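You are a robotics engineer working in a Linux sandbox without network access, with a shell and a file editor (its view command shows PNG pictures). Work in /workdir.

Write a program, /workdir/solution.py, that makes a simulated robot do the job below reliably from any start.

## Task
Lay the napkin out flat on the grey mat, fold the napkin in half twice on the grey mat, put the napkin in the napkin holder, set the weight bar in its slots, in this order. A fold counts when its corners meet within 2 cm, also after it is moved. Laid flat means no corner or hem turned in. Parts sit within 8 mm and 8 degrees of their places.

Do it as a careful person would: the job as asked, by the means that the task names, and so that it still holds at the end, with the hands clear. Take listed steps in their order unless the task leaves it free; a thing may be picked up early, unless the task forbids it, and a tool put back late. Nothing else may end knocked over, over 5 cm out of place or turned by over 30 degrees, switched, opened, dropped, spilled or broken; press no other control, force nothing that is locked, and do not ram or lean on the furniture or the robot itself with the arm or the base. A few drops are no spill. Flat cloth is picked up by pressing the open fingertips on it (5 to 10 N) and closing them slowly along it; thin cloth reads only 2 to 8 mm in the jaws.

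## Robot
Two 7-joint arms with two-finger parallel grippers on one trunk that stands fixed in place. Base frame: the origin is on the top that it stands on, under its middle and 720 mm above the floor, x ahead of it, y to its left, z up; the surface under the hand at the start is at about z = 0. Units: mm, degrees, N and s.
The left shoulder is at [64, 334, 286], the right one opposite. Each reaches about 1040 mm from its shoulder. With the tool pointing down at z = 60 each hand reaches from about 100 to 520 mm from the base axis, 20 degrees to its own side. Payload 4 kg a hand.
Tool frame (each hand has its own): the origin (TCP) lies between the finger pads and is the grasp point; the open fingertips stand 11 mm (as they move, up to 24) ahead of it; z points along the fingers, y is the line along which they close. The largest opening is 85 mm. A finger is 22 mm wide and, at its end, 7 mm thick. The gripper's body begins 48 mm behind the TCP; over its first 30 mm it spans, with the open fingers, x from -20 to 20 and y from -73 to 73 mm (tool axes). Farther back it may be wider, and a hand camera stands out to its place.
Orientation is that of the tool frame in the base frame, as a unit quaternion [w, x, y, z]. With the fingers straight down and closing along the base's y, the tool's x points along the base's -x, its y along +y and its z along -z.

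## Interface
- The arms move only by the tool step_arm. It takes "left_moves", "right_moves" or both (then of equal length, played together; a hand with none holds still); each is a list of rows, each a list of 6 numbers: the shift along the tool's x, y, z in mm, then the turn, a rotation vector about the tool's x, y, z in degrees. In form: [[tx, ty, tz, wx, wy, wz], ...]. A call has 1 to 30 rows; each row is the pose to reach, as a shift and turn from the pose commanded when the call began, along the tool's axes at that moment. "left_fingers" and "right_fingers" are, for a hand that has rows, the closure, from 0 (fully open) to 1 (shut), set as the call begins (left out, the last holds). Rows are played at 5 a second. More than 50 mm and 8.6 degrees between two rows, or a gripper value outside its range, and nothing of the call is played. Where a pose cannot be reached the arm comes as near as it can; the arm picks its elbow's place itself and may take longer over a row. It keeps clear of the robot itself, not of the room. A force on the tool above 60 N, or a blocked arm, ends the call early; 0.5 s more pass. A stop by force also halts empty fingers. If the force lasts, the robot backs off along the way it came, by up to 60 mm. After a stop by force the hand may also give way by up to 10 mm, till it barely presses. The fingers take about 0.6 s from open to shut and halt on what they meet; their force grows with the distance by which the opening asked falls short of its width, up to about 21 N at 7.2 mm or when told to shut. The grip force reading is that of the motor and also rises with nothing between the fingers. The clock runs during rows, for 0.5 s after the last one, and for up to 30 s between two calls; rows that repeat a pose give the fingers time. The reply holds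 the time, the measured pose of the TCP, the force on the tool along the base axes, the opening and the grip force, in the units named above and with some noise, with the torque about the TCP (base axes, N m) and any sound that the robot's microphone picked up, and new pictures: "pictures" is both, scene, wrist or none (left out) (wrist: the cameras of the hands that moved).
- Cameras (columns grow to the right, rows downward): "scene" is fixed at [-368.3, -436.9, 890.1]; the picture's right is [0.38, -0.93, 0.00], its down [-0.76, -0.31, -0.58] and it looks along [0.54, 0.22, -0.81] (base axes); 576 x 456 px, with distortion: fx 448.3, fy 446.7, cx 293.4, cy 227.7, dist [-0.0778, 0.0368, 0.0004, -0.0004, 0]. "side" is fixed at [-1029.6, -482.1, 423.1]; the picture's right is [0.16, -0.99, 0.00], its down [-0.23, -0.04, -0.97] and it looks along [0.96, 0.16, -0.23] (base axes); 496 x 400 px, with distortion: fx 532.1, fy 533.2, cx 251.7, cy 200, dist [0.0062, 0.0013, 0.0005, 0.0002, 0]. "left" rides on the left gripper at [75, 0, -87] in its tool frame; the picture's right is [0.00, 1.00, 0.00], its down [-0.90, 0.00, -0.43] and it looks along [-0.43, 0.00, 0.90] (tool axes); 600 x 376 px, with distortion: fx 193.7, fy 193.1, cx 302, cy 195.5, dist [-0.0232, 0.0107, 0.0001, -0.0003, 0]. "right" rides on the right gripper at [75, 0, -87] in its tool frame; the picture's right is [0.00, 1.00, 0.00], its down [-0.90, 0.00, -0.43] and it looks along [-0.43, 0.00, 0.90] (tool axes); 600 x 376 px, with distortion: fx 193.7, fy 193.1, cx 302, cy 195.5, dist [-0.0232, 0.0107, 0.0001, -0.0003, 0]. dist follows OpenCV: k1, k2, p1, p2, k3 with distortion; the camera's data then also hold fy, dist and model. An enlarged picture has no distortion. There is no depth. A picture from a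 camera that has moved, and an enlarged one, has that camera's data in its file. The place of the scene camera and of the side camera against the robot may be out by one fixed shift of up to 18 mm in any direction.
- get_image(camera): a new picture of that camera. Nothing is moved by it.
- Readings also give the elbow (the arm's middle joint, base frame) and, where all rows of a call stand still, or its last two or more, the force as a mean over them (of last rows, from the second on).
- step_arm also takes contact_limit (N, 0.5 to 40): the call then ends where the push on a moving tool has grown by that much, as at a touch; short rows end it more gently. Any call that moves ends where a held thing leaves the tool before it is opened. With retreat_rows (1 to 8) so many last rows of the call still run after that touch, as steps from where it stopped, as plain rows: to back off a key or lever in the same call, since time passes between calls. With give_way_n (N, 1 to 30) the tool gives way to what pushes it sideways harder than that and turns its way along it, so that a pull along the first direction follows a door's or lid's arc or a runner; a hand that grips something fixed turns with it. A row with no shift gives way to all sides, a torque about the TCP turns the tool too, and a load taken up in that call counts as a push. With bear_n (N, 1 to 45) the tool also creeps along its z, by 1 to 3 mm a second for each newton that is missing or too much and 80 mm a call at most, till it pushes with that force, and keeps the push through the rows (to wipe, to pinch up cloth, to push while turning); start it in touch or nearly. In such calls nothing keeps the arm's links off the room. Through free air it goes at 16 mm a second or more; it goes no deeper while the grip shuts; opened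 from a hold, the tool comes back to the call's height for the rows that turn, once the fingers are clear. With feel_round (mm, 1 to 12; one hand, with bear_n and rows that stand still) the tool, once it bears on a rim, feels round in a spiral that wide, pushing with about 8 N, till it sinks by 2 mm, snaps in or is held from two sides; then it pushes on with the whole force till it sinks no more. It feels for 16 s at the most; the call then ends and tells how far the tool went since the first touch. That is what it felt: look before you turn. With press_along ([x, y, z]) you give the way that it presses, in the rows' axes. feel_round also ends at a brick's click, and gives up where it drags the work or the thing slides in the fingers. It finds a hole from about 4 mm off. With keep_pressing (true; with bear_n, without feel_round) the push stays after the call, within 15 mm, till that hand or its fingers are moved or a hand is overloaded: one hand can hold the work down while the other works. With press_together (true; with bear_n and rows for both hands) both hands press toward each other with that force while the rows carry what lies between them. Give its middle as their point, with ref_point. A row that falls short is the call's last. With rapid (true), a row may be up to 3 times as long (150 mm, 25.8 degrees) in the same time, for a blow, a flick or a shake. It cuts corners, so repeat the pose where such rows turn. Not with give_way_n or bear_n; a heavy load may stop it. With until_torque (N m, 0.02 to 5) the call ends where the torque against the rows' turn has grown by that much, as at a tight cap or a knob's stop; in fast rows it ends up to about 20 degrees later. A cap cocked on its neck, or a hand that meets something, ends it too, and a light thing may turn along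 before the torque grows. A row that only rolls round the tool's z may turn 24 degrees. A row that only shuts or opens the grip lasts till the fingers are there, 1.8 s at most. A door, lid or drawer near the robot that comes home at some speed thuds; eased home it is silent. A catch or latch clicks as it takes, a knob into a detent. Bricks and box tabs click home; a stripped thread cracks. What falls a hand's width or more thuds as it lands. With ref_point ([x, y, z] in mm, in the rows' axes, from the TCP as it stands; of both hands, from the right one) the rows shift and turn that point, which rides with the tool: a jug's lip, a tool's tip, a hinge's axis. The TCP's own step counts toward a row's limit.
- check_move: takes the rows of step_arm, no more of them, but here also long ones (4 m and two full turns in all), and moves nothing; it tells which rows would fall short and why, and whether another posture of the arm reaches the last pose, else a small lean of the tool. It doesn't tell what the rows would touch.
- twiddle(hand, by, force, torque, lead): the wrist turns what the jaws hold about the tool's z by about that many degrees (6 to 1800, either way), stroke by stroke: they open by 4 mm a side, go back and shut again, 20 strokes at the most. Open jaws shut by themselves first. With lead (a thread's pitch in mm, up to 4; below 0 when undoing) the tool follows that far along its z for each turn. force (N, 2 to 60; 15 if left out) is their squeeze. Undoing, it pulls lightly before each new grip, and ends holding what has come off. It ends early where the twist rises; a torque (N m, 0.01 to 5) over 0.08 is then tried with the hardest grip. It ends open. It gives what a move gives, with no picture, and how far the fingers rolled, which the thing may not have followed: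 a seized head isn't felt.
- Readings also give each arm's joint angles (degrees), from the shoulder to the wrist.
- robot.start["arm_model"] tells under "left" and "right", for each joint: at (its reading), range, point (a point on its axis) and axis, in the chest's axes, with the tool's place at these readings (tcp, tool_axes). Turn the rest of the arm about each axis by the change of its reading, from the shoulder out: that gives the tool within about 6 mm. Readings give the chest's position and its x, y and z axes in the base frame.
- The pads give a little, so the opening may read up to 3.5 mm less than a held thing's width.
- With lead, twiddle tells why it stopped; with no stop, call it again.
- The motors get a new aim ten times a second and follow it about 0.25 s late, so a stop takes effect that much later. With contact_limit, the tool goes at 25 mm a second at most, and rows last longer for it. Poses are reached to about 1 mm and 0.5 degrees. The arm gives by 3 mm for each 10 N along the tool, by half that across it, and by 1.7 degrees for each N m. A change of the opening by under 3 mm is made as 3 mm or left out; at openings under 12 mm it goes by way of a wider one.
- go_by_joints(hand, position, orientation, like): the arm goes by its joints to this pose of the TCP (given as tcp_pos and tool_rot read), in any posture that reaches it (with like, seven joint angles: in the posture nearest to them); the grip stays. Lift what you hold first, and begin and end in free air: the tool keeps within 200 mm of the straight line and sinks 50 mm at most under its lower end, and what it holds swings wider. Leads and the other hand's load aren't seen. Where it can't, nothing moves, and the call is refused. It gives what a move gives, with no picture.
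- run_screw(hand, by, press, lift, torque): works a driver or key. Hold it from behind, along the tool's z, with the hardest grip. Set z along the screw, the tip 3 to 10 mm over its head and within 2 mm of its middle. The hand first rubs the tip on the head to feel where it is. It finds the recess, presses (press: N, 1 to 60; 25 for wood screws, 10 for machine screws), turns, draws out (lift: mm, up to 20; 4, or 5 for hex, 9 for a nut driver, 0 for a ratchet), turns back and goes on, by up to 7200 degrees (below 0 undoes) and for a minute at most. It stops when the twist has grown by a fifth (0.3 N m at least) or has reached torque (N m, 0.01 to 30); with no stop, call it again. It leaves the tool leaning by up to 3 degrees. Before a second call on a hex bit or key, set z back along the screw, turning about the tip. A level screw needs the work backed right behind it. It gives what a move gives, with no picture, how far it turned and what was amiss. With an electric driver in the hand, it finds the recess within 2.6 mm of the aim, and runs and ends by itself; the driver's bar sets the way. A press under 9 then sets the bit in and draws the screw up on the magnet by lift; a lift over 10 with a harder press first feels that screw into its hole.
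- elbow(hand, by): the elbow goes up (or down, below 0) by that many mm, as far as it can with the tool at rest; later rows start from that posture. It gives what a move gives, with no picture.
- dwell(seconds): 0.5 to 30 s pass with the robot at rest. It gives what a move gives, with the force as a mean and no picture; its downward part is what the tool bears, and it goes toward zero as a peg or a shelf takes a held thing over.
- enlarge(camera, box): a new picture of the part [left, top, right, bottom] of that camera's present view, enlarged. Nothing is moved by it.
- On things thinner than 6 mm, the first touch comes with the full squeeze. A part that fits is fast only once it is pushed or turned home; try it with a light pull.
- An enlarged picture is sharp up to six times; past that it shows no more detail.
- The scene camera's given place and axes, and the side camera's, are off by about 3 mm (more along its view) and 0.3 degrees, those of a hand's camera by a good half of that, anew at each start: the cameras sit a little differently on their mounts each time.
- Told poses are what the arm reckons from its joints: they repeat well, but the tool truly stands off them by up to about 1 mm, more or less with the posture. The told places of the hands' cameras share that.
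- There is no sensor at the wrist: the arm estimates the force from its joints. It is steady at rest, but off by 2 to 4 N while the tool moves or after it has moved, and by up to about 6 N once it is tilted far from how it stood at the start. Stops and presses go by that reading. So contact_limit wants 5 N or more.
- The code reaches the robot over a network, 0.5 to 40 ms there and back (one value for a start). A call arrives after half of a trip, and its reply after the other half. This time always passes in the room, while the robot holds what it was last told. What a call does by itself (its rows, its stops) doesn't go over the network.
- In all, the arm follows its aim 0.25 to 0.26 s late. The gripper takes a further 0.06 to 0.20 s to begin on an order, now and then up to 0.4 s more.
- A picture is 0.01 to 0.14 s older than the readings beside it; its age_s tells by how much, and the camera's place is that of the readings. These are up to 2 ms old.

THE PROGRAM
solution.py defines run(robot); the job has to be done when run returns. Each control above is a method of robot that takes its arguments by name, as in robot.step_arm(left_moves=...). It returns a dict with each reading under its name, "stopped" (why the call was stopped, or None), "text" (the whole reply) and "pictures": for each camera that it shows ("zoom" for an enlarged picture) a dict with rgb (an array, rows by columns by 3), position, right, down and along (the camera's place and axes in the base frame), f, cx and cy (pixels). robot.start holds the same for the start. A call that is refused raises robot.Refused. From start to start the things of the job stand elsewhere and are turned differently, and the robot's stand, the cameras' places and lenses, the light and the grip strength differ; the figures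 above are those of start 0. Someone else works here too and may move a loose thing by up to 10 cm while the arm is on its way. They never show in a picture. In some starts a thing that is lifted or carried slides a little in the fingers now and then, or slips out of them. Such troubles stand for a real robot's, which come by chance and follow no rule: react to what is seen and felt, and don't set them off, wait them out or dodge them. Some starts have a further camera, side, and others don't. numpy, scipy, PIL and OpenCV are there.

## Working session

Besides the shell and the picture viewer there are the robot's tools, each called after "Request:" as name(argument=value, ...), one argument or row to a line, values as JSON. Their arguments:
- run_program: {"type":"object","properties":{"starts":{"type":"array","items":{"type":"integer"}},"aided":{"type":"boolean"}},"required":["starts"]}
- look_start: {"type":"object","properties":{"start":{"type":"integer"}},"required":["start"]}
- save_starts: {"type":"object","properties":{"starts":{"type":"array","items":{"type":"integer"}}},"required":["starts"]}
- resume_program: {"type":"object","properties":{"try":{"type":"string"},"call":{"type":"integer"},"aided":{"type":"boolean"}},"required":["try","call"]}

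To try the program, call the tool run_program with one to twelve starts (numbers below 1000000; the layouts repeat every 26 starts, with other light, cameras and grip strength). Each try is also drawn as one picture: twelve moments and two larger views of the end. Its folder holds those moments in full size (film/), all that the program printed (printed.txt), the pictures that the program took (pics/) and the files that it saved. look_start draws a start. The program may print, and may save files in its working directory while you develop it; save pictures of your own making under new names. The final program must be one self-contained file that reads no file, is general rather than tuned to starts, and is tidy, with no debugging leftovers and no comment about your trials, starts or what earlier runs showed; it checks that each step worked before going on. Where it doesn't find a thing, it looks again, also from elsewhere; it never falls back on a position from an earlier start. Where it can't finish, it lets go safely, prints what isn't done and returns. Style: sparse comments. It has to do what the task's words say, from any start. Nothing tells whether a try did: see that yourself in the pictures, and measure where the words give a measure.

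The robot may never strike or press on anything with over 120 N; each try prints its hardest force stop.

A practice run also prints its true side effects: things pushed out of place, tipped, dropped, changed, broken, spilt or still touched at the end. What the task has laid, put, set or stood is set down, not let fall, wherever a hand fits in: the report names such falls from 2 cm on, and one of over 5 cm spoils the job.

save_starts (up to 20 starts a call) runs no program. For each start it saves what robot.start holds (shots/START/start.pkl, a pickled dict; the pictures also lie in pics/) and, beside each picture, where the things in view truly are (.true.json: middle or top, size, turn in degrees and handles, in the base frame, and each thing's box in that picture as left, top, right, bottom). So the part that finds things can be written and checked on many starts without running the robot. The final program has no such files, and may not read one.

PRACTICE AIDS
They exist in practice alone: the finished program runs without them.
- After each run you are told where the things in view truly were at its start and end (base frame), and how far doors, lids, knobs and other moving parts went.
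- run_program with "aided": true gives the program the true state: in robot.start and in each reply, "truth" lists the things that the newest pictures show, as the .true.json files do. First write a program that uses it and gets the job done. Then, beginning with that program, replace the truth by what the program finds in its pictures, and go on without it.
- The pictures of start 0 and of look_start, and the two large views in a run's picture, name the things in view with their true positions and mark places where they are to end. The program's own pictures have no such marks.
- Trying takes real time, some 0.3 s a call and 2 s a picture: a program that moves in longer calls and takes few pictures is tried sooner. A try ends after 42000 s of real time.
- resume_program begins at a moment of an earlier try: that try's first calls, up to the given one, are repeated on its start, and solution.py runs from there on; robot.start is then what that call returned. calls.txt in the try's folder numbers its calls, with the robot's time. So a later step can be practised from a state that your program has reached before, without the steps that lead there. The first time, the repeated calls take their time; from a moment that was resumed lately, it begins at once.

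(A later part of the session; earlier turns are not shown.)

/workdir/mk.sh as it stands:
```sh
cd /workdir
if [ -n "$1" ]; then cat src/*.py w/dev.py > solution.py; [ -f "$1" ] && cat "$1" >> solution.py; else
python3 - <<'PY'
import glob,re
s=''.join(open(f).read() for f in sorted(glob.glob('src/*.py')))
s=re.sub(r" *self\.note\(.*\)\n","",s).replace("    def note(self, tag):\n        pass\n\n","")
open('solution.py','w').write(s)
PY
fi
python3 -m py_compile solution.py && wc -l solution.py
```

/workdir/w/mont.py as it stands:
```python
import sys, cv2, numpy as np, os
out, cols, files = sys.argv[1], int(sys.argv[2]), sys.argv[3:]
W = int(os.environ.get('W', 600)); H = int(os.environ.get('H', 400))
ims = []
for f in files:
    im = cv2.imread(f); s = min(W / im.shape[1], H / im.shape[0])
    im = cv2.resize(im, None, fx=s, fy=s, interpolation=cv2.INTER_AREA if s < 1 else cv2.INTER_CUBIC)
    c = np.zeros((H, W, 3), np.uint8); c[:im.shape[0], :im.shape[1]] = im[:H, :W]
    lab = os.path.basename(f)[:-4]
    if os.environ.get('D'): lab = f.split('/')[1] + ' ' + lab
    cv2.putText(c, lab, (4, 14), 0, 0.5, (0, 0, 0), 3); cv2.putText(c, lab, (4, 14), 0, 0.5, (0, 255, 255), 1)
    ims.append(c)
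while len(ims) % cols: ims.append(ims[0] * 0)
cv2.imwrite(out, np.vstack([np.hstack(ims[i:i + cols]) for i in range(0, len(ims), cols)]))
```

```bash
cd /workdir && cat src/a_core.py src/c_hands.py; cat w/dev.py; cat w/e41.py
```

```text
"""Lay a napkin flat, fold it twice, put it in its holder and set the weight bar on it."""
from collections import Counter
from contextlib import suppress
from itertools import combinations, product

import cv2
import numpy as np
from scipy.spatial.transform import Rotation

HANDS = ('left', 'right')
TIP = 24.0                                 # shut fingertips ahead of the TCP
WRIST = 333.0                              # wrist behind the shut fingertips
CAMERA = np.array([75.0, 0.0, -87.0])      # hand camera in the tool frame
OPENING = 85.0
BASES = {'left': np.array([60.0, 330.0]), 'right': np.array([60.0, -330.0])}
FOOT = 46.0                                # radius of the arms' feet and of the trunk's foot
SHOULDER = 156.0                           # the left hand gets no nearer to the right arm's axis
HOVER = 75.0

SIDE = 375.0                               # of the napkin
ASKEW = -5.0                               # turned so, most of the open napkin fits on the mat beside the feet
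MIDLINE = -111.0                           # of the first fold, where both hands reach their corners
BITE, INSET = 31.0, 7.5                    # cloth gathered at a corner; fingers' middle from the side hem
TRIM = {'left': -1.5, 'right': 0.0}        # along x, from a corner as a hand's camera shows it to the grip
FIRM = 1.3                                 # least opening read with a ridge of cloth in the fingers
DOUBLE = 1.85                              # least opening read with two flat layers
WEDGED = 5.5                               # least opening read with a ridge that stands crosswise
DEPTH = 31.0                               # of a grip on the faces of the cloth
GRIP = 16.0                                # from the corner, for the second fold
HELD = 33.0                                # cloth between the pads once they have shut
STAGGER = 11.0                             # of the first fold's layers; the second fold takes it up
AXLE = 130.0                               # behind the hand; the trailing napkin turns about it
TRAIL = 162.0                              # from the hand to the trailing hem
RIM, POSTS = 20.0, 42.0                    # heights of the holder
PARK = np.array([600.0, -570.0])           # for the bar, clear of the folding and the carrying
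ROOM = np.array([470.0, -570.0])           # where the bar can be turned


class Failed(Exception):
    """A step did not work."""


class Unclear(Failed):
    """A picture does not show what was looked for."""


def unit(v):
    v = np.asarray(v, float)
    return v / max(np.linalg.norm(v), 1e-9)


def heading(v):
    return float(np.degrees(np.arctan2(v[1], v[0])))


def direction(degrees):
    return np.array([np.cos(np.radians(degrees)), np.sin(np.radians(degrees))])


def left_of(v):
    return np.array([-v[1], v[0]])


def wrap(degrees, low, period=180.0):
    return (degrees - low) % period + low


def at(p, z):
    return np.array([p[0], p[1], z], float)


def each(value, hand):
    return value[hand] if isinstance(value, dict) else value


def tool(yaw, toward=180.0, lean=0.0):
    """Fingers down, closing along the heading yaw + 90, their tips swung to the heading `toward`."""
    axis = at(-left_of(direction(toward)), 0)
    turn = Rotation.from_rotvec(axis * lean, degrees=True) * Rotation.from_euler('z', yaw, degrees=True)
    return turn.as_matrix() @ np.diag([-1.0, 1.0, -1.0])


def slanted(yaw=0.0):
    """The tool leaning so that its camera looks straight down."""
    return tool(yaw, yaw + 180, 25)


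def on_knob(p, yaw, height):
    """The pose in which the hand holds the weight bar with its foot at that height."""
    R = slanted(yaw)
    return at(p, height + 24) + 9 * R[:, 2], R


def reachable(hand, p, yaw, free=False):
    """The most upright tool that reaches p; unless free, it leans only about its closing axis."""
    out = np.asarray(p[:2]) - BASES[hand]
    back = unit(out) if free else direction(yaw) * np.sign(direction(yaw) @ out)
    leans = [lean for lean in range(41) if np.linalg.norm(out + back * WRIST * np.sin(np.radians(lean))) > 268]
    return tool(yaw, heading(-back), min(leans, default=40))


def touch_height(R, opening):
    """Height of the shut fingertips' place at which the fingers meet the table."""
    drawn_back = np.interp(opening, [0, 40, 50, 65, 85], [0, 0, 1.5, 5, 12])
    return 11 * abs(R[2, 0]) + (7 + opening / 2) * abs(R[2, 1]) + drawn_back * R[2, 2]


class Arms:
    """Moves the hands; a pose is (place of the shut fingertips, rotation matrix)."""

    def __init__(self, robot):
        self.robot = robot
        self.now = robot.start
        self.shut = dict.fromkeys(HANDS, False)

    def pose(self, hand):
        w, x, y, z = self.now[hand + '_tool_rot']
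        R = Rotation.from_quat([x, y, z, w]).as_matrix()
        return np.array(self.now[hand + '_tcp_pos'], float) + TIP * R[:, 2], R

    def tip(self, hand):
        return self.pose(hand)[0]

    def width(self, hand):
        return self.now[hand + '_grip_width']

    def force(self, hand):
        return np.array(self.now[hand + '_wrist_force'], float)

    def picture(self, hand):
        return self.now['pictures'][hand]

    def step(self, rows, opening=None, **options):
        for hand, moves in rows.items():
            options[hand + '_moves'] = moves
            if opening is not None:
                options[hand + '_fingers'] = float(1 - each(opening, hand) / OPENING)
                self.shut[hand] = each(opening, hand) == 0
        self.now = self.robot.step_arm(**options)
        stopped = self.now['stopped']
        if stopped and 'held thing' not in stopped and 'contact_limit' not in options:
            raise Failed('an arm was stopped: ' + stopped)
        return not stopped

    def stay(self, hands, rows=1, **options):
        return self.step({hand: [[0.0] * 6] * rows for hand in hands}, **options)

    def move(self, routes, pace=44.0, **options):
        """Takes each hand through its list of poses, in step with the other. False if it was stopped."""
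        paths = {hand: [self.pose(hand)] for hand in routes}
        for leg in range(max(map(len, routes.values()))):
            legs, count = {}, 1
            for hand, route in routes.items():
                p0, R0 = paths[hand][-1]
                p1, R1 = route[min(leg, len(route) - 1)]
                turn = Rotation.from_matrix(R0.T @ R1).as_rotvec()
                legs[hand] = p0, p1 - p0, R0, turn
                count = max(count, np.linalg.norm(p1 - p0) / pace, np.degrees(np.linalg.norm(turn)) / 7.8)
            count = int(np.ceil(count))
            for hand, (p0, shift, R0, turn) in legs.items():
                paths[hand] += [(p0 + shift * k / count, R0 @ Rotation.from_rotvec(turn * k / count).as_matrix())
                                for k in range(1, count + 1)]
        total = len(next(iter(paths.values())))
        for first in range(1, total, 30):
            rows = {hand: self.rows(hand, path[first:first + 30]) for hand, path in paths.items()}
            if not self.step(rows, **options):
                return False
            if any(np.linalg.norm(self.tip(hand) - path[:first + 30][-1][0]) > 18 for hand, path in paths.items()):
                raise Failed('an arm could not reach its place')
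        return True

    def rows(self, hand, path):
        p0, R0 = self.pose(hand)
        return [[*map(float, R0.T @ (p - TIP * R[:, 2] - p0 + TIP * R0[:, 2])),
                 *map(float, Rotation.from_matrix(R0.T @ R).as_rotvec(degrees=True))] for p, R in path]

    def reaches(self, hand, path):
        return 'short' not in self.robot.check_move(**{hand + '_moves': self.rows(hand, path)})['text']

    def swing(self, hand, pose, like):
        """Goes to a pose by the joints, in the posture nearest to the given angles."""
        p, R = pose
        x, y, z, w = map(float, Rotation.from_matrix(R).as_quat())
        position = list(map(float, p - TIP * R[:, 2]))
        self.now = self.robot.go_by_joints(hand=hand, position=position, orientation=[w, x, y, z], like=like)
        if self.now['stopped']:
            raise Failed('an arm was stopped: ' + self.now['stopped'])

    def elbow(self, hand, by):
        with suppress(self.robot.Refused):
            self.now = self.robot.elbow(hand=hand, by=by)

    def raise_elbows(self):
        for hand in HANDS:
            if abs(self.now[hand + '_joint angles'][2]) > 55:
                self.elbow(hand, 300)

    def shift(self, shifts, **options):
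        return self.move({hand: [(self.tip(hand) + d, self.pose(hand)[1])] for hand, d in shifts.items()}, **options)


def camera_pose(place, R):
    return np.asarray(place, float) - R @ CAMERA + TIP * R[:, 2], R


class Hands(Arms):
    """What the fingers can do with cloth. Goals map a hand to (place on the table, rotation matrix)."""

    def hover(self, goals, opening=None, height=HOVER, **options):
        self.move({hand: [(at(p, height), R)] for hand, (p, R) in goals.items()}, opening=opening, pictures='wrist', **options)

    def rise(self, hands, height=HOVER, **options):
        self.move({hand: [(at(self.tip(hand), height), self.pose(hand)[1])] for hand in hands}, **options)

    def press(self, goals, opening, force=8.0, level=0.0):
        """Sets the fingertips down; gives the height at which each hand found the cloth."""
        lowest = {hand: touch_height(R, each(opening, hand)) for hand, (_, R) in goals.items()}
        self.move({hand: [(at(p, level + z + lowest[hand]), R) for z in (25, 1.5)] for hand, (p, R) in goals.items()}, pace=25)
        for _ in range(5):
            self.stay(goals, 2, bear_n=force)
            if all(-self.force(hand) @ self.pose(hand)[1][:, 2] > force - 2.5 for hand in goals):
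                break
        return {hand: self.tip(hand)[2] - lowest[hand] for hand in goals}

    def glide(self, goals, opening, floors, **options):
        self.move({hand: [(at(p, floors[hand] + touch_height(R, each(opening, hand))), R)] for hand, (p, R) in goals.items()},
                  opening=opening, **options)

    def drag(self, starts, ends, pace=20, force=8.0, level=0.0):
        """Presses shut fingers on the cloth and slides it."""
        self.hover(starts, 0)
        self.glide(ends, 0, self.press(starts, 0, force, level), pace=pace)
        self.shift({hand: -70 * self.pose(hand)[1][:, 2] for hand in ends})

    def pinch(self, goals, opening, level=0.0):
        """Pushes up a ridge of cloth in each hand."""
        self.press(goals, opening, level=level)
        self.stay(goals, 1, bear_n=8.0, opening=0)
        self.settle(goals)

    def settle(self, hands):
        """A ridge that wedges the fingers settles when they let go and shut again."""
        for opening in (24, 32, 40):
            wedged = [hand for hand in hands if self.width(hand) > WEDGED]
            if wedged:
                self.stay(wedged, 1, opening=opening)
                self.stay(wedged, 1, opening=0)

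    def gather(self, hands, aim):
        """Pinches till each hand has a firm grip. For the hands that lack one, aim gives goals and an opening."""
        for attempt in range(4):
            goals, opening = aim(hands, attempt)
            self.pinch(goals, opening)
            hands = [hand for hand in hands if self.width(hand) < FIRM]
            if not hands:
                return
            self.stay(hands, 1, opening=opening)
            self.rise(hands, 30)
        raise Failed('the fingers got no grip on the napkin')

    def holds(self, hand):
        return self.shut[hand] and self.width(hand) > 0.6

    def check_grip(self, hands):
        if not all(self.holds(hand) for hand in hands):
            raise Failed('the fingers are empty')

    def carry(self, routes, **options):
        if not self.move(routes, **options):
            self.stay(routes)
            self.check_grip(routes)
            self.move({hand: route[-1:] for hand, route in routes.items()}, **options)
        self.check_grip(routes)

    def stretch(self, span):
        """Takes the hands apart, to a span or till the cloth between them is taut. Gives the span reached."""
        def apart(by, **options):
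            return self.shift({'left': (0, by / 2, 0), 'right': (0, -by / 2, 0)}, **options)
        slack = span - (self.tip('left') - self.tip('right'))[1]
        if slack > 3 and not apart(slack, pace=2.5, contact_limit=8.0):
            apart(-9)
            span = (self.tip('left') - self.tip('right'))[1]
        self.check_grip(HANDS)
        return span

    def plan(self, hand, middle, level=1.5, reach=110):
        """The surroundings of a point in the hand's newest picture."""
        return Plan(self.picture(hand), middle - reach, middle + reach, level, 0.75, fingers=True)

    def corner(self, hand, guess, outward, level=1.5):
        plan = self.plan(hand, guess, level)
        found = plan.corner(plan.cloth(), guess, unit(outward))
        if found is None:
            raise Unclear('a corner of the napkin is not where it was expected')
        return found


class Edge:
    """The side of the napkin that the hands work on: its outward direction, and each hand's end and yaw."""

    def __init__(self, out, left, yaws):
        self.out, self.sides, self.yaws = out, {'left': left, 'right': -left}, yaws

    def place(self, hand, corner, ahead, inset=INSET):
        return corner + ahead * self.out - inset * self.sides[hand]

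    def goals(self, corners, ahead, inset=INSET):
        return {hand: (self.place(hand, p, ahead, each(inset, hand)), tool(self.yaws[hand])) for hand, p in corners.items()}

    def route(self, corners, *stations):
        """Poses beside the corners; a station is (how far ahead, height, lean of the tips against that way)."""
        return {hand: [(at(self.place(hand, p, each(ahead, hand)), z), tool(self.yaws[hand], heading(-self.out), lean))
                       for ahead, z, lean in stations] for hand, p in corners.items()}




import sys, time, pickle
T0 = time.time(); LOG = open('log.txt', 'w'); NPIC = [0]
def log(*a): print(*a, file=LOG, flush=True)
def nap(r):
    for t in r.get('truth') or []:
        if t['name'] == 'napkin': return dict(t, own_corners=[t['own_corners'][i] for i in ORDER])
ORDER = [0, 1, 2, 3]
def brief(r, tag=''):
    s = '%-16s t%.1f r%.0f ' % (tag, r['time'], time.time() - T0)
    for h in HANDS:
        w, x, y, z = r[h + '_tool_rot']; R = Rotation.from_quat([x, y, z, w]).as_matrix()
        s += '%s%s F%s w%.1f ' % (h[0], np.round(np.array(r[h + '_tcp_pos']) + 24 * R[:, 2]).astype(int).tolist(), np.round(r[h + '_wrist_force']).astype(int).tolist(), r[h + '_grip_width'])
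    s = s.replace(', ', ',')
    if ELB: s += 'E%s%s ' % tuple(str(np.round(r[h + '_elbow']).astype(int).tolist()).replace(' ', '') for h in HANDS)
    t = nap(r)
    if t: s += '| %s %s %s' % (str(np.array(t['own_corners']).astype(int).tolist()).replace(' ', ''), t['lies_open'], t['top_z'])
    if r.get('stopped'): s += ' STOP ' + r['stopped'][14:110]
    log(s)
_step = Arms.step
def step(self, rows, opening=None, **o):
    f = sys._getframe(1)
    while f.f_code.co_name in ('move', 'stay', 'shift', 'step', 'glide', 'carry'): f = f.f_back
    try: ok = _step(self, rows, opening, **o)
    finally: brief(self.now, '%s:%d' % (f.f_code.co_name[:11], len(next(iter(rows.values())))))
    if 'short' in self.now['text'] and not self.now['stopped']: log('    TEXT', [l for l in self.now['text'].split('\n') if 'short' in l][0][:200])
    if opening in (24, 32, 40) and f.f_code.co_name == 'pinch': JAM[0] += 1
    if f.f_code.co_name == 'pinch' and PT: log('    TEXT', self.now['text'].replace('\n', ' | ')[:PT])
    return ok
JAM = [0]; NSTEP = [0]
PT = 0; ELB = False
Arms.step = step
def save(name, rgb):
    NPIC[0] += 1
    cv2.imwrite('s%02d_%s.png' % (NPIC[0], name), np.ascontiguousarray(np.clip(rgb, 0, 255).astype(np.uint8)[..., ::-1]))
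def draw(P, c=None, marks=()):
    im = np.clip(P.rgb, 0, 255).astype(np.uint8).copy()
    px = lambda p: tuple(int(round(v)) for v in ((np.array(p[:2]) - P.low) / P.cell)[::-1])
    if c is not None:
        for p in c.outline: im[px(p)[::-1]] = (0, 255, 0)
        for i, p in enumerate(c.corners): cv2.circle(im, px(p), 3 + i, (0, 0, 255), 1)
    for p in marks: cv2.drawMarker(im, px(p), (255, 255, 0), 0, 8)
    return im[::-1, ::-1]
_survey = Job.survey
def survey(self, *a, **k):
    c = _survey(self, *a, **k)
    if c is not None:
        log('   SEEN area %.3f' % (c.area / SIDE ** 2), 'flat' if c.flat() else 'no', 'dep %.1f' % min(c.depth(p) for p in c.square), 'corners', c.corners.round().astype(int).tolist(), 'len', c.lengths.round().tolist(), 'sides', c.sides.round().tolist(), 'square', c.square.round().astype(int).tolist())
    verdict(self)
    save('survey', draw(self.plan, c))
    return c
Job.survey = survey
_CAMS = {}
def snap(job, name, cam, P=None, half=None):
    r = job.robot
    if P is None: return save(name, r.get_image(camera=cam)['pictures'][cam]['rgb'])
    if cam in HANDS or cam not in _CAMS:
        try: _CAMS[cam] = r.get_image(camera=cam)['pictures'][cam]
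        except Exception: return
    c = _CAMS[cam]
    u, v = project(c, np.array(P, float)); s = half * c['f'] / np.linalg.norm(np.array(P) - c['position'])
    H, W = c['rgb'].shape[:2]; k = H / W
    save(name, r.enlarge(camera=cam, box=[int(max(0, u - s)), int(max(0, v - s * k)), int(min(W, u + s)), int(min(H, v + s * k))])['pictures']['zoom']['rgb'])
_corner = Plan.corner
def corner(self, mask, guess, outward, *a, **k):
    r = _corner(self, mask, guess, outward, *a, **k)
    log('   CORNER', np.round(guess), None if r is None else (r[0].round(1).tolist(), round(heading(r[1])), round(heading(r[2]))))
    im = draw(self, None, [] if r is None else [r[0]]).copy(); e = (mask & ~(cv2.erode(mask.astype(np.uint8), disc(1)) > 0))[::-1, ::-1]; im[e] = (0, 255, 0)
    c = (np.array(im.shape[:2]) - (np.array(guess) - self.low) / self.cell).astype(int); h = int(90 / self.cell)
    save('corner', im[max(0, c[0] - h):c[0] + h, max(0, c[1] - h):c[1] + h])
    return r
Plan.corner = corner
_locate = locate
def locate(picture, shape, z, low, high, yaws):
    r = _locate(picture, shape, z, low, high, yaws)
    name = [k for k in ('MAT', 'HOLDER', 'BAR', 'KNOB', 'FALLEN_BAR') if globals()[k] is shape][0]
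    log('   LOCATE %s z%.0f score %.2f %s %.2f' % (name, z, r[0], r[1].round(1), r[2]))
    return r
PICS_LOCATE = False
_nih = Job.napkin_in_holder
def nih(self):
    c = _nih(self); t = nap(self.hands.now)
    log('   TRAY middle', c.centre.round(1), 'turn %.1f' % heading(c.far), 'len', c.lengths.round().tolist(), 'sides', c.sides.round().tolist(), 'area %.3f' % (c.area / SIDE ** 2), 'truth', t and t['centre'])
    verdict(self); save('tray', draw(self.plan, c)); return c
Job.napkin_in_holder = nih
def variant():
    n = int(open('/workdir/w/variant.txt').read()); open('/workdir/w/variant.txt', 'w').write(str(n + 1)); log('VARIANT', n); return n
def tips(job, name, hand='right'):
    save(name, job.robot.enlarge(camera=hand, box=[252, 190, 352, 253])['pictures']['zoom']['rgb'])
_fs = Plan.first_stripe
def fs_(self, p, way):
    r = _fs(self, p, way); log('   STRIPE from', np.round(p), r and round(r, 1)); return r
Plan.first_stripe = fs_
_edge = Plan.edge
def edge_(self, mask, p, way, half=6.0):
    r = _edge(self, mask, p, way, half); log('   EDGE', np.round(p), round(heading(way)), r.round(1)); return r
Plan.edge = edge_
def C(h): return np.array(nap(h.now)['own_corners'])[:, :2].astype(float)

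def verdict(job):
    t = nap(job.hands.now)
    if not t: return
    c = np.array(t['own_corners'], float); d = lambda i, j: np.linalg.norm(c[i] - c[j])
    log('   TRUE folds', job.folds, 'open', t['lies_open'], 'top', t['top_z'], 'mid', t['centre'], 'd03 %.0f d12 %.0f' % (d(0, 3), d(1, 2)), 'spread %.1f' % max(d(i, j) for i, j in combinations(range(4), 2)), str(c.astype(int).tolist()).replace(' ', ''))
_lg = Job.let_go
def lg_(self):
    log('   LETGO', sys.exc_info()[1]); snap(self, 'letgo', 'scene'); return _lg(self)
Job.let_go = lg_
def shear(h):
    c = C(h); d = lambda i, j: np.linalg.norm(c[i] - c[j])
    log('   SHEAR %.1f' % ((d(0, 2) - d(1, 3)) / 2 ** .5), 'sides', [round(d(i, (i + 1) % 4)) for i in range(4)])

def zoom(job, hand, P, half):
    c = job.hands.now['pictures'][hand]
    uv = project(c, [at(np.array(P[:2]) + [i * half, j * half], 2) for i in (1, -1) for j in (1, -1)])
    lo, hi = np.clip(uv.min(0), 0, [600, 376]).astype(int), np.clip(uv.max(0), 0, [600, 376]).astype(int)
    return job.robot.enlarge(camera=hand, box=[*map(int, lo), *map(int, hi)])['pictures']['zoom']
def check_hems(self, edge, corners):
    self.hands.hover(edge.goals(corners, -15, {'left': 5, 'right': 50}), OPENING, 110)
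    for h in HANDS:
        p = corners[h] - 15 * edge.out - 35 * edge.sides[h]
        save(h, draw(Plan(zoom(self, h, p, 60), p - 55, p + 55, 2.5, 0.35)))
    log('   HEMS', {h: corners[h].round(1).tolist() for h in HANDS}, C(self.hands).tolist())
_skew = Job.skew
def skew_(self):
    shear(self.hands); _skew(self); shear(self.hands)
Job.skew = skew_
def rel(h, tag=''):
    t = nap(h.now); c = np.array(t['own_corners'], float)
    log('   REL', tag, c[0].astype(int).tolist(), str((c[1:] - c[0]).astype(int).tolist()).replace(' ', ''), 'top', t['top_z'], 'spread %.1f' % max(np.linalg.norm(c[i] - c[j]) for i, j in combinations(range(4), 2)), 'mid', t['centre'])

_swing = Arms.swing
def swing_(self, hand, pose, like):
    try: _swing(self, hand, pose, like)
    finally: log('swing', hand, self.now[hand + '_joint angles'], self.now['time'])
Arms.swing = swing_
_srv = Job.survey
def verdict(job, _v=verdict):
    if not nap(job.hands.now) and job.robot.start.get('truth'): job.hands.stay(['left'], pictures='wrist')
    _v(job)

def note(self, tag):
    h = self.hands; h.stay(HANDS, pictures='wrist'); t = nap(h.now)
    if t:
        c = np.array(t['own_corners'], float); f = lambda v: str(np.round(v).astype(int).tolist()).replace(' ', '')
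        log('  S %-8s' % tag, 'c1-tip', f(c[1] - h.tip('right')), 'c2-c1', f(c[2] - c[1]), 'c1-c0', f(c[1] - c[0]), 'c3-c0', f(c[3] - c[0]), 'c1-left', f(c[1] - h.tip('left')), 'w', h.width('left'), h.width('right'))
    save('tips', self.robot.enlarge(camera='right', box=[152, 120, 452, 308])['pictures']['zoom']['rgb'] if tag not in ('over', 'placed') else h.now['pictures']['right']['rgb'][40:340, 60:540])
Job.note = note

_ff = Job.first_fold
def ff_(self):
    self.hands.stay(['left'], pictures='wrist') if self.robot.start.get('truth') and not nap(self.hands.now) else 0
    if nap(self.hands.now):
        c = C(self.hands); ORDER[:] = [ORDER[np.argmin(np.linalg.norm(c - p, axis=1))] for p in self.cloth.square]
        log('   ORDER', ORDER); shear(self.hands)
    _ff(self)
Job.first_fold = ff_
def check_hems(self, edge, corners): pass
def note(self, tag):
    if tag not in NOTES or not self.robot.start.get('truth'): return
    h = self.hands; h.stay(HANDS, pictures='wrist'); t = nap(h.now)
    if t:
        c = np.array(t['own_corners'], float); f = lambda v: str(np.round(v).astype(int).tolist()).replace(' ', '')
        log('  S %-8s' % tag, 'c1-tip', f(c[1] - h.tip('right')), 'c2-c1', f(c[2] - c[1]), 'c1-c0', f(c[1] - c[0]), 'c3-c0', f(c[3] - c[0]), 'w', h.width('left'), h.width('right'), 'c0', f(c[0]))
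    for hand in NOTE_HANDS: save(tag + hand[0], h.now['pictures'][hand]['rgb'][70:340, 120:480])
    if tag in ZOOM: save(tag + 'z', self.robot.enlarge(camera='left', box=[222, 160, 382, 280])['pictures']['zoom']['rgb'])
ZOOM = ()
NOTE_HANDS = ('left',)
NOTES = ('held', 'around')
Job.note = note

_oc = Job.outer_corner
def oc_(self, hand, edge, guess, level=1.5):
    r = _oc(self, hand, edge, guess, level); P = self.hands.plan(hand, guess, level); t = nap(self.hands.now)
    c = [p for p in t['own_corners'] if np.linalg.norm(np.array(p[:2]) - r) < 50] if t else []
    log('  S corner seen', r.round(1), 'true', str(np.array(c).astype(int).tolist()).replace(' ', ''))
    m = P.cloth(); im = draw(P, None, [r]).copy(); im[(m & ~(cv2.erode(m.astype(np.uint8), disc(1)) > 0))[::-1, ::-1]] = (0, 255, 0)
    im[~P.clear[::-1, ::-1]] //= 2
    for p in c: cv2.circle(im, tuple(int(v) for v in (np.array(im.shape[:2]) - 1 - (np.array(p[:2]) - P.low) / P.cell)[::-1]), 2, (0, 0, 255), -1)
    save('oc', im[50:-50, 50:-50])
    return r
Job.outer_corner = oc_

_uc = Job.upper_corner
def uc_(self, plan, corner, along, across, side):
    r = _uc(self, plan, corner, along, across, side); t = nap(self.hands.now)
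    i = 1 if self.folds == 2 else (3 if side == 'left' else 2)
    c = np.array(t['own_corners'][i][:2]) if t else np.zeros(2)
    log('  U f%d %s' % (self.folds + self.stowed, side[0]), 'est-guess', None if r is None else (r - corner).round().astype(int).tolist(), 'err', None if r is None else (r - c).round().astype(int).tolist(), 'stripe', self.stripes.get(side))
    im = draw(plan, None, [] if r is None else [r]).copy(); px = lambda p: (np.array(im.shape[:2]) - 1 - (np.array(p[:2]) - plan.low) / plan.cell).astype(int)
    cv2.circle(im, tuple(int(v) for v in px(c)[::-1]), 2, (0, 0, 255), -1)
    k = px(corner + 22 * (along + across)); h = int(55 / plan.cell)
    save('up', im[max(0, k[0] - h):k[0] + h, max(0, k[1] - h):k[1] + h])
    return r
Job.upper_corner = uc_
_sb = Job.set_bar
def sb_(self):
    _sb(self); self.hands.stay(['right'], pictures='wrist')
    for t in self.hands.now.get('truth') or []:
        if t['name'] == 'weight bar': log('  X BAR', self.done, str(t['centre']).replace(' ', ''), t['yaw'], t['tilt'])
        if t['name'] == 'napkin holder' and 'centre' in t: log('  X hold', str((np.array(t['centre'][:2]) - self.holder[0]).round(1).tolist()).replace(' ', ''))
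Job.set_bar = sb_

_so = Job.shake_out
def so_(self):
    log('  X', 'far' if self.from_far else 'near'); _so(self)
Job.shake_out = so_
_do = Job.draw_out
def do_(self):
    log('  X draw'); _do(self)
Job.draw_out = do_
_note = Job.note
def note(self, tag):
    if tag != 'trail': return _note(self, tag)
    t = nap(self.hands.now); P = self.hands.plan('right', self.hands.tip('right')[:2] + [80, 0], 5.0, 130); m = largest(P.cloth())
    log('  X trail', t and str((np.array(t['centre'][:2]) - self.holder[0]).round().astype(int).tolist()).replace(' ', '')); save('trail', draw(P))
Job.note = note

_pinch = Hands.pinch
def pinch(self, goals, opening, level=0.0):
    self.press(goals, opening, level=level); pre = {h: (np.degrees(np.arcsin(self.pose(h)[1][2, 1])), np.degrees(np.arcsin(goals[h][1][2, 1])), self.force(h)[2]) for h in goals}
    self.stay(goals, 1, bear_n=8.0, opening=0)
    for h in goals: log('  P', sys._getframe(2).f_code.co_name, sys._getframe(3).f_code.co_name, h, '%.2f %.2f %.1f' % pre[h], self.width(h))
    if any(self.width(h) < FIRM for h in goals): log('  X weak', ''.join(h[0] for h in goals if self.width(h) < FIRM))
    self.settle(goals)
Hands.pinch = pinch

_llh = Job.lay_lower_half
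def llh_(self, edge, corners):
    t0 = self.hands.now['time']; _llh(self, edge, corners)
    if nap(self.hands.now): log('  X lay %.0fs' % (self.hands.now['time'] - t0), str((C(self.hands)[:2] - [corners[h] for h in HANDS]).round().astype(int).tolist()).replace(' ', ''))
Job.lay_lower_half = llh_

NOTES = ()
def run(robot):
    job = Job(robot); h = job.hands; job.folds = 2; job.stowed = True; job.lack = 30; job.holder = np.array([100., -580]), 0.
    job.stripes = {'left': 43., 'right': 35.}
    h.stay(HANDS, pictures='wrist')
    c0 = C(h); top = np.argmin(c0[:, 0]); low = top ^ 1; ORDER[:] = [low, top, 3 - top, 3 - low]
    job.tidy()
```

```bash
cd /workdir; cat w/trr.py; cat w/trq.py; ls runs | tail -8
```

```text
# all tray plans of some tries, corner region
import sys,glob,json,numpy as np,cv2
exec(''.join(open(f).read() for f in sorted(glob.glob('src/*.py'))))
def load(p):
    c=json.load(open(p[:-4]+'.json')); c['rgb']=cv2.imread(p)[...,::-1]; return c
rows=[]
for d in sys.argv[1:]:
    ims=[]
    for p in sorted(glob.glob('runs/'+d+'/pics/*_right.png')):
        c=json.load(open(p[:-4]+'.json')); pos=np.array(c['position'])
        if abs(pos[0]-215)<10 and abs(pos[2]-300)<10:
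            c=load(p); ctr=np.array([100,-530 if int(d.split('start')[1])%26==5 else -580]); P=Plan(c,ctr-125,ctr+124.5,8.0,1.0)
            im=np.clip(P.rgb,0,255).astype(np.uint8)[::-1,::-1,::-1].copy(); cv2.putText(im,d.replace('_start','.')+' %d'%len(ims),(3,244),0,.45,(255,255,255)); ims.append(im)
    rows.append(np.hstack(ims+[ims[0]*0]*(6-len(ims))))
cv2.imwrite('w/m0.png',np.vstack(rows))
# first and last tray plan of many tries: python3 w/trq.py out.png cols RUN ...
import sys,glob,json,numpy as np,cv2
exec(''.join(open(f).read() for f in sorted(glob.glob('src/*.py'))))
def load(p):
    c=json.load(open(p[:-4]+'.json')); c['rgb']=cv2.imread(p)[...,::-1]; return c
tiles=[]; cols=int(sys.argv[2])
for run in sys.argv[3:]:
  for d in sorted(glob.glob('runs/%s_start*'%run)):
    ims=[]
    for p in sorted(glob.glob(d+'/pics/*_right.png')):
        c=json.load(open(p[:-4]+'.json')); pos=np.array(c['position'])
        if abs(pos[0]-215)<10 and abs(pos[2]-300)<10:
            c=load(p); ctr=pos[:2]-[115,-20]; P=Plan(c,ctr-125,ctr+124.5,8.0,1.25)
            im=np.clip(P.rgb,0,255).astype(np.uint8)[::-1,::-1,::-1].copy(); cv2.putText(im,d[5:].replace('_start','.')+' %d'%len(ims),(3,14),0,.45,(255,255,255)); ims.append(im)
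    if ims: tiles+=[ims[0],ims[-1]]
tiles+=[tiles[0]*0]*(-len(tiles)%cols)
cv2.imwrite(sys.argv[1],np.vstack([np.hstack(tiles[i:i+cols]) for i in range(0,len(tiles),cols)]))
284_start318
284_start319
284_start320
284_start321
284_start322
284_start323
285_start323
286_start315
```

```bash
cd /workdir
cat > w/vars.txt <<'E'
[(((215,0,80),(135,0,85),(90,0,85),(105,0,30),(0,0,27)),0),
 (((215,0,80),(135,0,85),(15,0,70),(10,0,30),(0,0,27)),0),
 (((215,0,80),(135,0,85),(0,0,60),(0,0,27)),0)]
E
echo 0 > w/variant.txt; sh mk.sh w/e43.py
```

```text
1560 solution.py
```

Request:
resume_program(
  try="284_start323",
  call=144,
  aided=true,
)

```text
start 323: the program ran to its end; ended at 286 s after 5 calls; force stops 0; side effects: none; picture: runs/287_start323/film.png
truly, at the start (base frame, mm): napkin middle [199.0, -152.0, 10.0], its own corners [[139.0, 38.0, 1.0], [30.0, -213.0, 1.0], [144.0, -271.0, 18.0], [402.0, -52.0, 21.0]], 54% lying open; grey mat top [182.0, -180.0, 0.0], turned -90.0 degrees; napkin holder top [100.0, -580.0, 4.0], turned -90.0 degrees; weight bar middle [298.0, -572.0, 17.0], turned -77.0 degrees
truly, at the end (base frame, mm): napkin middle [96.0, -577.0, 10.0], its own corners [[190.0, -664.0, 5.0], [170.0, -663.0, 10.0], [196.0, -657.0, 13.0], [194.0, -669.0, 5.0]], 25% lying open; grey mat top [182.0, -180.0, 0.0], turned -90.0 degrees; napkin holder top [100.0, -580.0, 4.0], turned -90.0 degrees; weight bar middle [599.0, -570.0, 17.0], turned 90.0 degrees; napkin holder middle [100.0, -580.0, 21.0], turned -90.0 degrees
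```

Request:
resume_program(
  try="284_start323",
  call=144,
  aided=true,
)

```text
start 323: the program ran to its end; ended at 286 s after 5 calls; force stops 0; side effects: none; picture: runs/288_start323/film.png
truly, at the start (base frame, mm): napkin middle [199.0, -152.0, 10.0], its own corners [[139.0, 38.0, 1.0], [30.0, -213.0, 1.0], [144.0, -271.0, 18.0], [402.0, -52.0, 21.0]], 54% lying open; grey mat top [182.0, -180.0, 0.0], turned -90.0 degrees; napkin holder top [100.0, -580.0, 4.0], turned -90.0 degrees; weight bar middle [298.0, -572.0, 17.0], turned -77.0 degrees
truly, at the end (base frame, mm): napkin middle [96.0, -576.0, 12.0], its own corners [[190.0, -662.0, 5.0], [171.0, -661.0, 10.0], [199.0, -653.0, 13.0], [196.0, -665.0, 5.0]], 25% lying open; grey mat top [182.0, -180.0, 0.0], turned -90.0 degrees; napkin holder top [100.0, -580.0, 4.0], turned -90.0 degrees; weight bar middle [599.0, -570.0, 17.0], turned 90.0 degrees; napkin holder middle [100.0, -580.0, 21.0], turned -90.0 degrees
```

Request:
resume_program(
  try="284_start323",
  call=144,
  aided=true,
)

```text
start 323: the program ran to its end; ended at 286 s after 5 calls; force stops 0; side effects: none; picture: runs/289_start323/film.png
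truly, at the start (base frame, mm): napkin middle [199.0, -152.0, 10.0], its own corners [[139.0, 38.0, 1.0], [30.0, -213.0, 1.0], [144.0, -271.0, 18.0], [402.0, -52.0, 21.0]], 54% lying open; grey mat top [182.0, -180.0, 0.0], turned -90.0 degrees; napkin holder top [100.0, -580.0, 4.0], turned -90.0 degrees; weight bar middle [298.0, -572.0, 17.0], turned -77.0 degrees
truly, at the end (base frame, mm): napkin middle [89.0, -576.0, 12.0], its own corners [[184.0, -661.0, 5.0], [164.0, -659.0, 10.0], [192.0, -652.0, 12.0], [190.0, -665.0, 5.0]], 25% lying open; grey mat top [182.0, -180.0, 0.0], turned -90.0 degrees; napkin holder top [100.0, -580.0, 4.0], turned -90.0 degrees; weight bar middle [599.0, -570.0, 17.0], turned 90.0 degrees; napkin holder middle [100.0, -580.0, 21.0], turned -90.0 degrees
```

```bash
cd /workdir && D=1 W=340 H=340 python3 w/mont.py w/m0.png 4 runs/285_*/s*tray.png runs/28[789]_*/s*tray.png
```

```text
(no output)
```

View /workdir/w/m0.png

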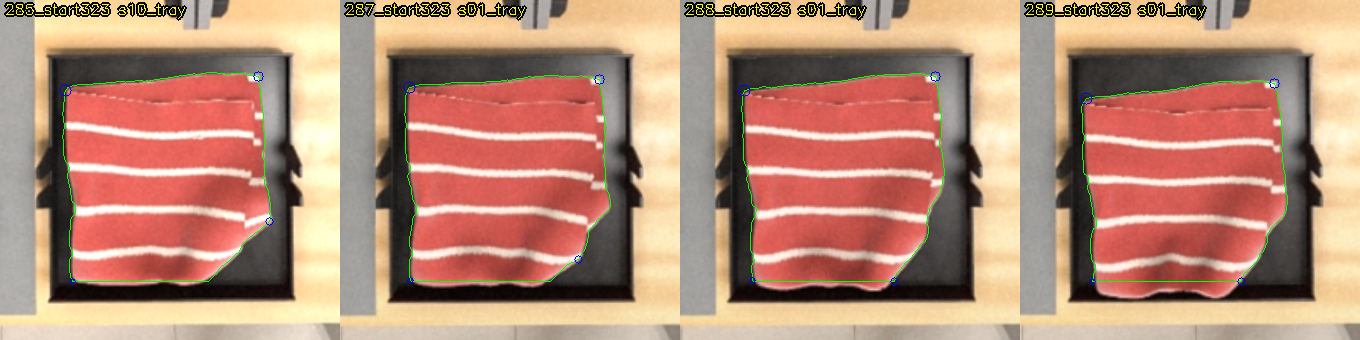

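```bash
cd /workdir && ls runs/285_*/ ; D=1 W=400 H=300 python3 w/mont.py w/m0.png 4 runs/285_*/s0[1-8]*.png; cat runs/285_*/log.txt | cut -c1-200
```

```text
calls.txt
film
film.png
log.txt
pics
printed.txt
s01_st.png
s02_st.png
s03_st.png
s04_st.png
s05_st.png
s06_st.png
s07_st.png
s08_st.png
s09_st.png
s10_tray.png
solution.py
VARIANT 0
drift 1.8101796653387923 178.88070358561185 11.2
run:12           t274.8 r558 l[380,-9,395] F[1,0,-1] w85.1 r[271,-631,33] F[0,0,1] w8.4 | [[453,-638,1],[438,-645,7],[458,-628,8],[460,-638,1]] 0.26 50.0
run:3            t276.7 r566 l[380,-9,395] F[1,0,-1] w85.1 r[264,-583,30] F[0,0,0] w8.4 | [[431,-652,1],[415,-653,7],[439,-645,8],[438,-655,1]] 0.26 48.0
run:2            t277.6 r572 l[380,-9,395] F[1,0,-1] w85.1 r[233,-581,81] F[-1,0,1] w8.4 | [[376,-658,1],[360,-657,7],[384,-650,8],[383,-660,1]] 0.23 97.0
run:2            t278.8 r577 l[380,-9,395] F[0,0,-1] w85.1 r[195,-581,83] F[-1,1,2] w8.4 | [[334,-657,1],[317,-657,7],[343,-650,9],[341,-660,1]] 0.23 100.0
run:2            t279.7 r582 l[380,-9,395] F[0,0,-1] w85.1 r[155,-579,85] F[-1,0,1] w8.4 | [[300,-661,1],[283,-659,6],[309,-653,8],[307,-664,1]] 0.23 102.0
run:1            t280.4 r586 l[380,-9,395] F[1,0,-1] w85.1 r[133,-578,65] F[-1,-1,0] w8.4 | [[293,-660,1],[276,-659,6],[302,-652,8],[300,-663,1]] 0.24 82.0
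run:1            t281.1 r589 l[380,-9,395] F[0,0,-1] w85.1 r[115,-578,45] F[1,0,1] w8.4 | [[280,-660,1],[263,-658,6],[289,-652,5],[288,-663,1]] 0.25 62.0
run:2            t282.1 r595 l[380,-9,395] F[0,0,-1] w85.1 r[68,-576,36] F[0,1,0] w8.4 | [[228,-663,31],[211,-660,27],[231,-654,43],[234,-667,34]] 0.24 54.0
run:2            t283.1 r599 l[380,-9,395] F[0,0,-1] w85.1 r[20,-575,27] F[0,0,1] w8.4 | [[192,-662,5],[171,-660,10],[199,-655,12],[196,-668,5]] 0.25 44.0
run:1            t284.2 r602 l[380,-9,395] F[0,0,-1] w85.1 r[20,-575,27] F[0,0,1] w38.5 | [[192,-662,5],[172,-660,10],[199,-655,12],[196,-668,5]] 0.26 39.0
rise:2           t285.2 r603 l[380,-9,395] F[1,0,-1] w85.1 r[19,-575,110] F[-1,0,-1] w38.5 | [[192,-662,5],[172,-660,10],[199,-655,12],[196,-668,5]] 0.26 39.0
run:3            t286.5 r604 l[380,-9,395] F[1,0,-1] w85.1 r[80,-675,151] F[1,0,0] w38.5 | [[192,-662,5],[172,-660,10],[199,-655,12],[196,-668,5]] 0.26 39.0
look:13          t290.1 r608 l[380,-9,395] F[1,0,-1] w85.1 r[236,-600,168] F[0,1,2] w0.0 | [[192,-662,5],[172,-660,10],[199,-655,12],[196,-668,5]] 0.26 39.0
   TRAY middle [ 102. -578.] turn 7.6 len [206.0, 145.0, 194.0, 191.0] sides [213.0, 142.0, 196.0, 195.0] area 0.272 truth [98.0, -577.0, 11.0]
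   TRUE folds 2 open 0.26 top 39.0 mid [98.0, -577.0, 11.0] d03 7 d12 28 spread 27.5 [[192,-662,5],[172,-660,10],[199,-655,12],[196,-668,5]]
```

View /workdir/w/m0.png

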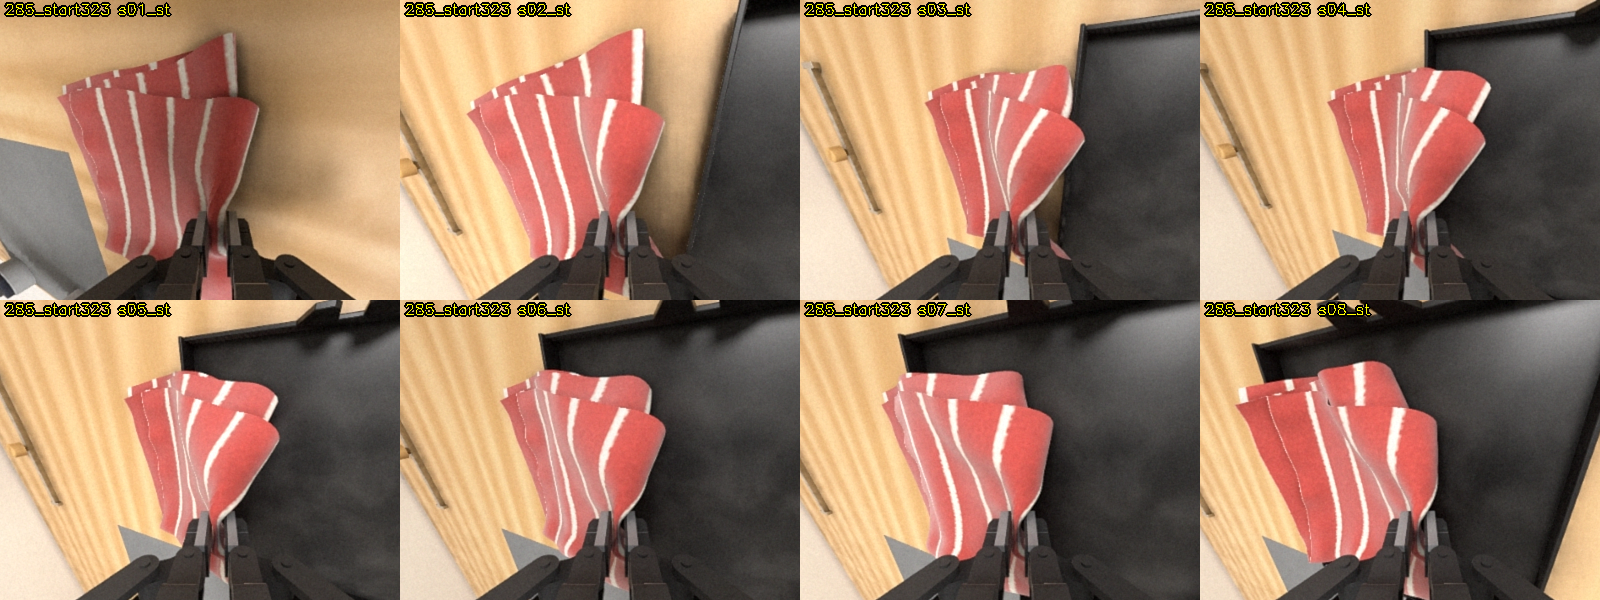

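```bash
cd /workdir && cat > w/vars.txt <<'E'
[(((215,0,80),(150,-25,85),(135,-25,72),(110,8,35),(0,0,27)),0),
 (((215,0,62),(150,0,62),(110,0,40),(0,0,27)),0),
 (((215,-10,68),(160,-18,68),(125,8,38),(0,0,27)),0)]
E
echo 0 > w/variant.txt; sh mk.sh w/e43.py
```

```text
1560 solution.py
```

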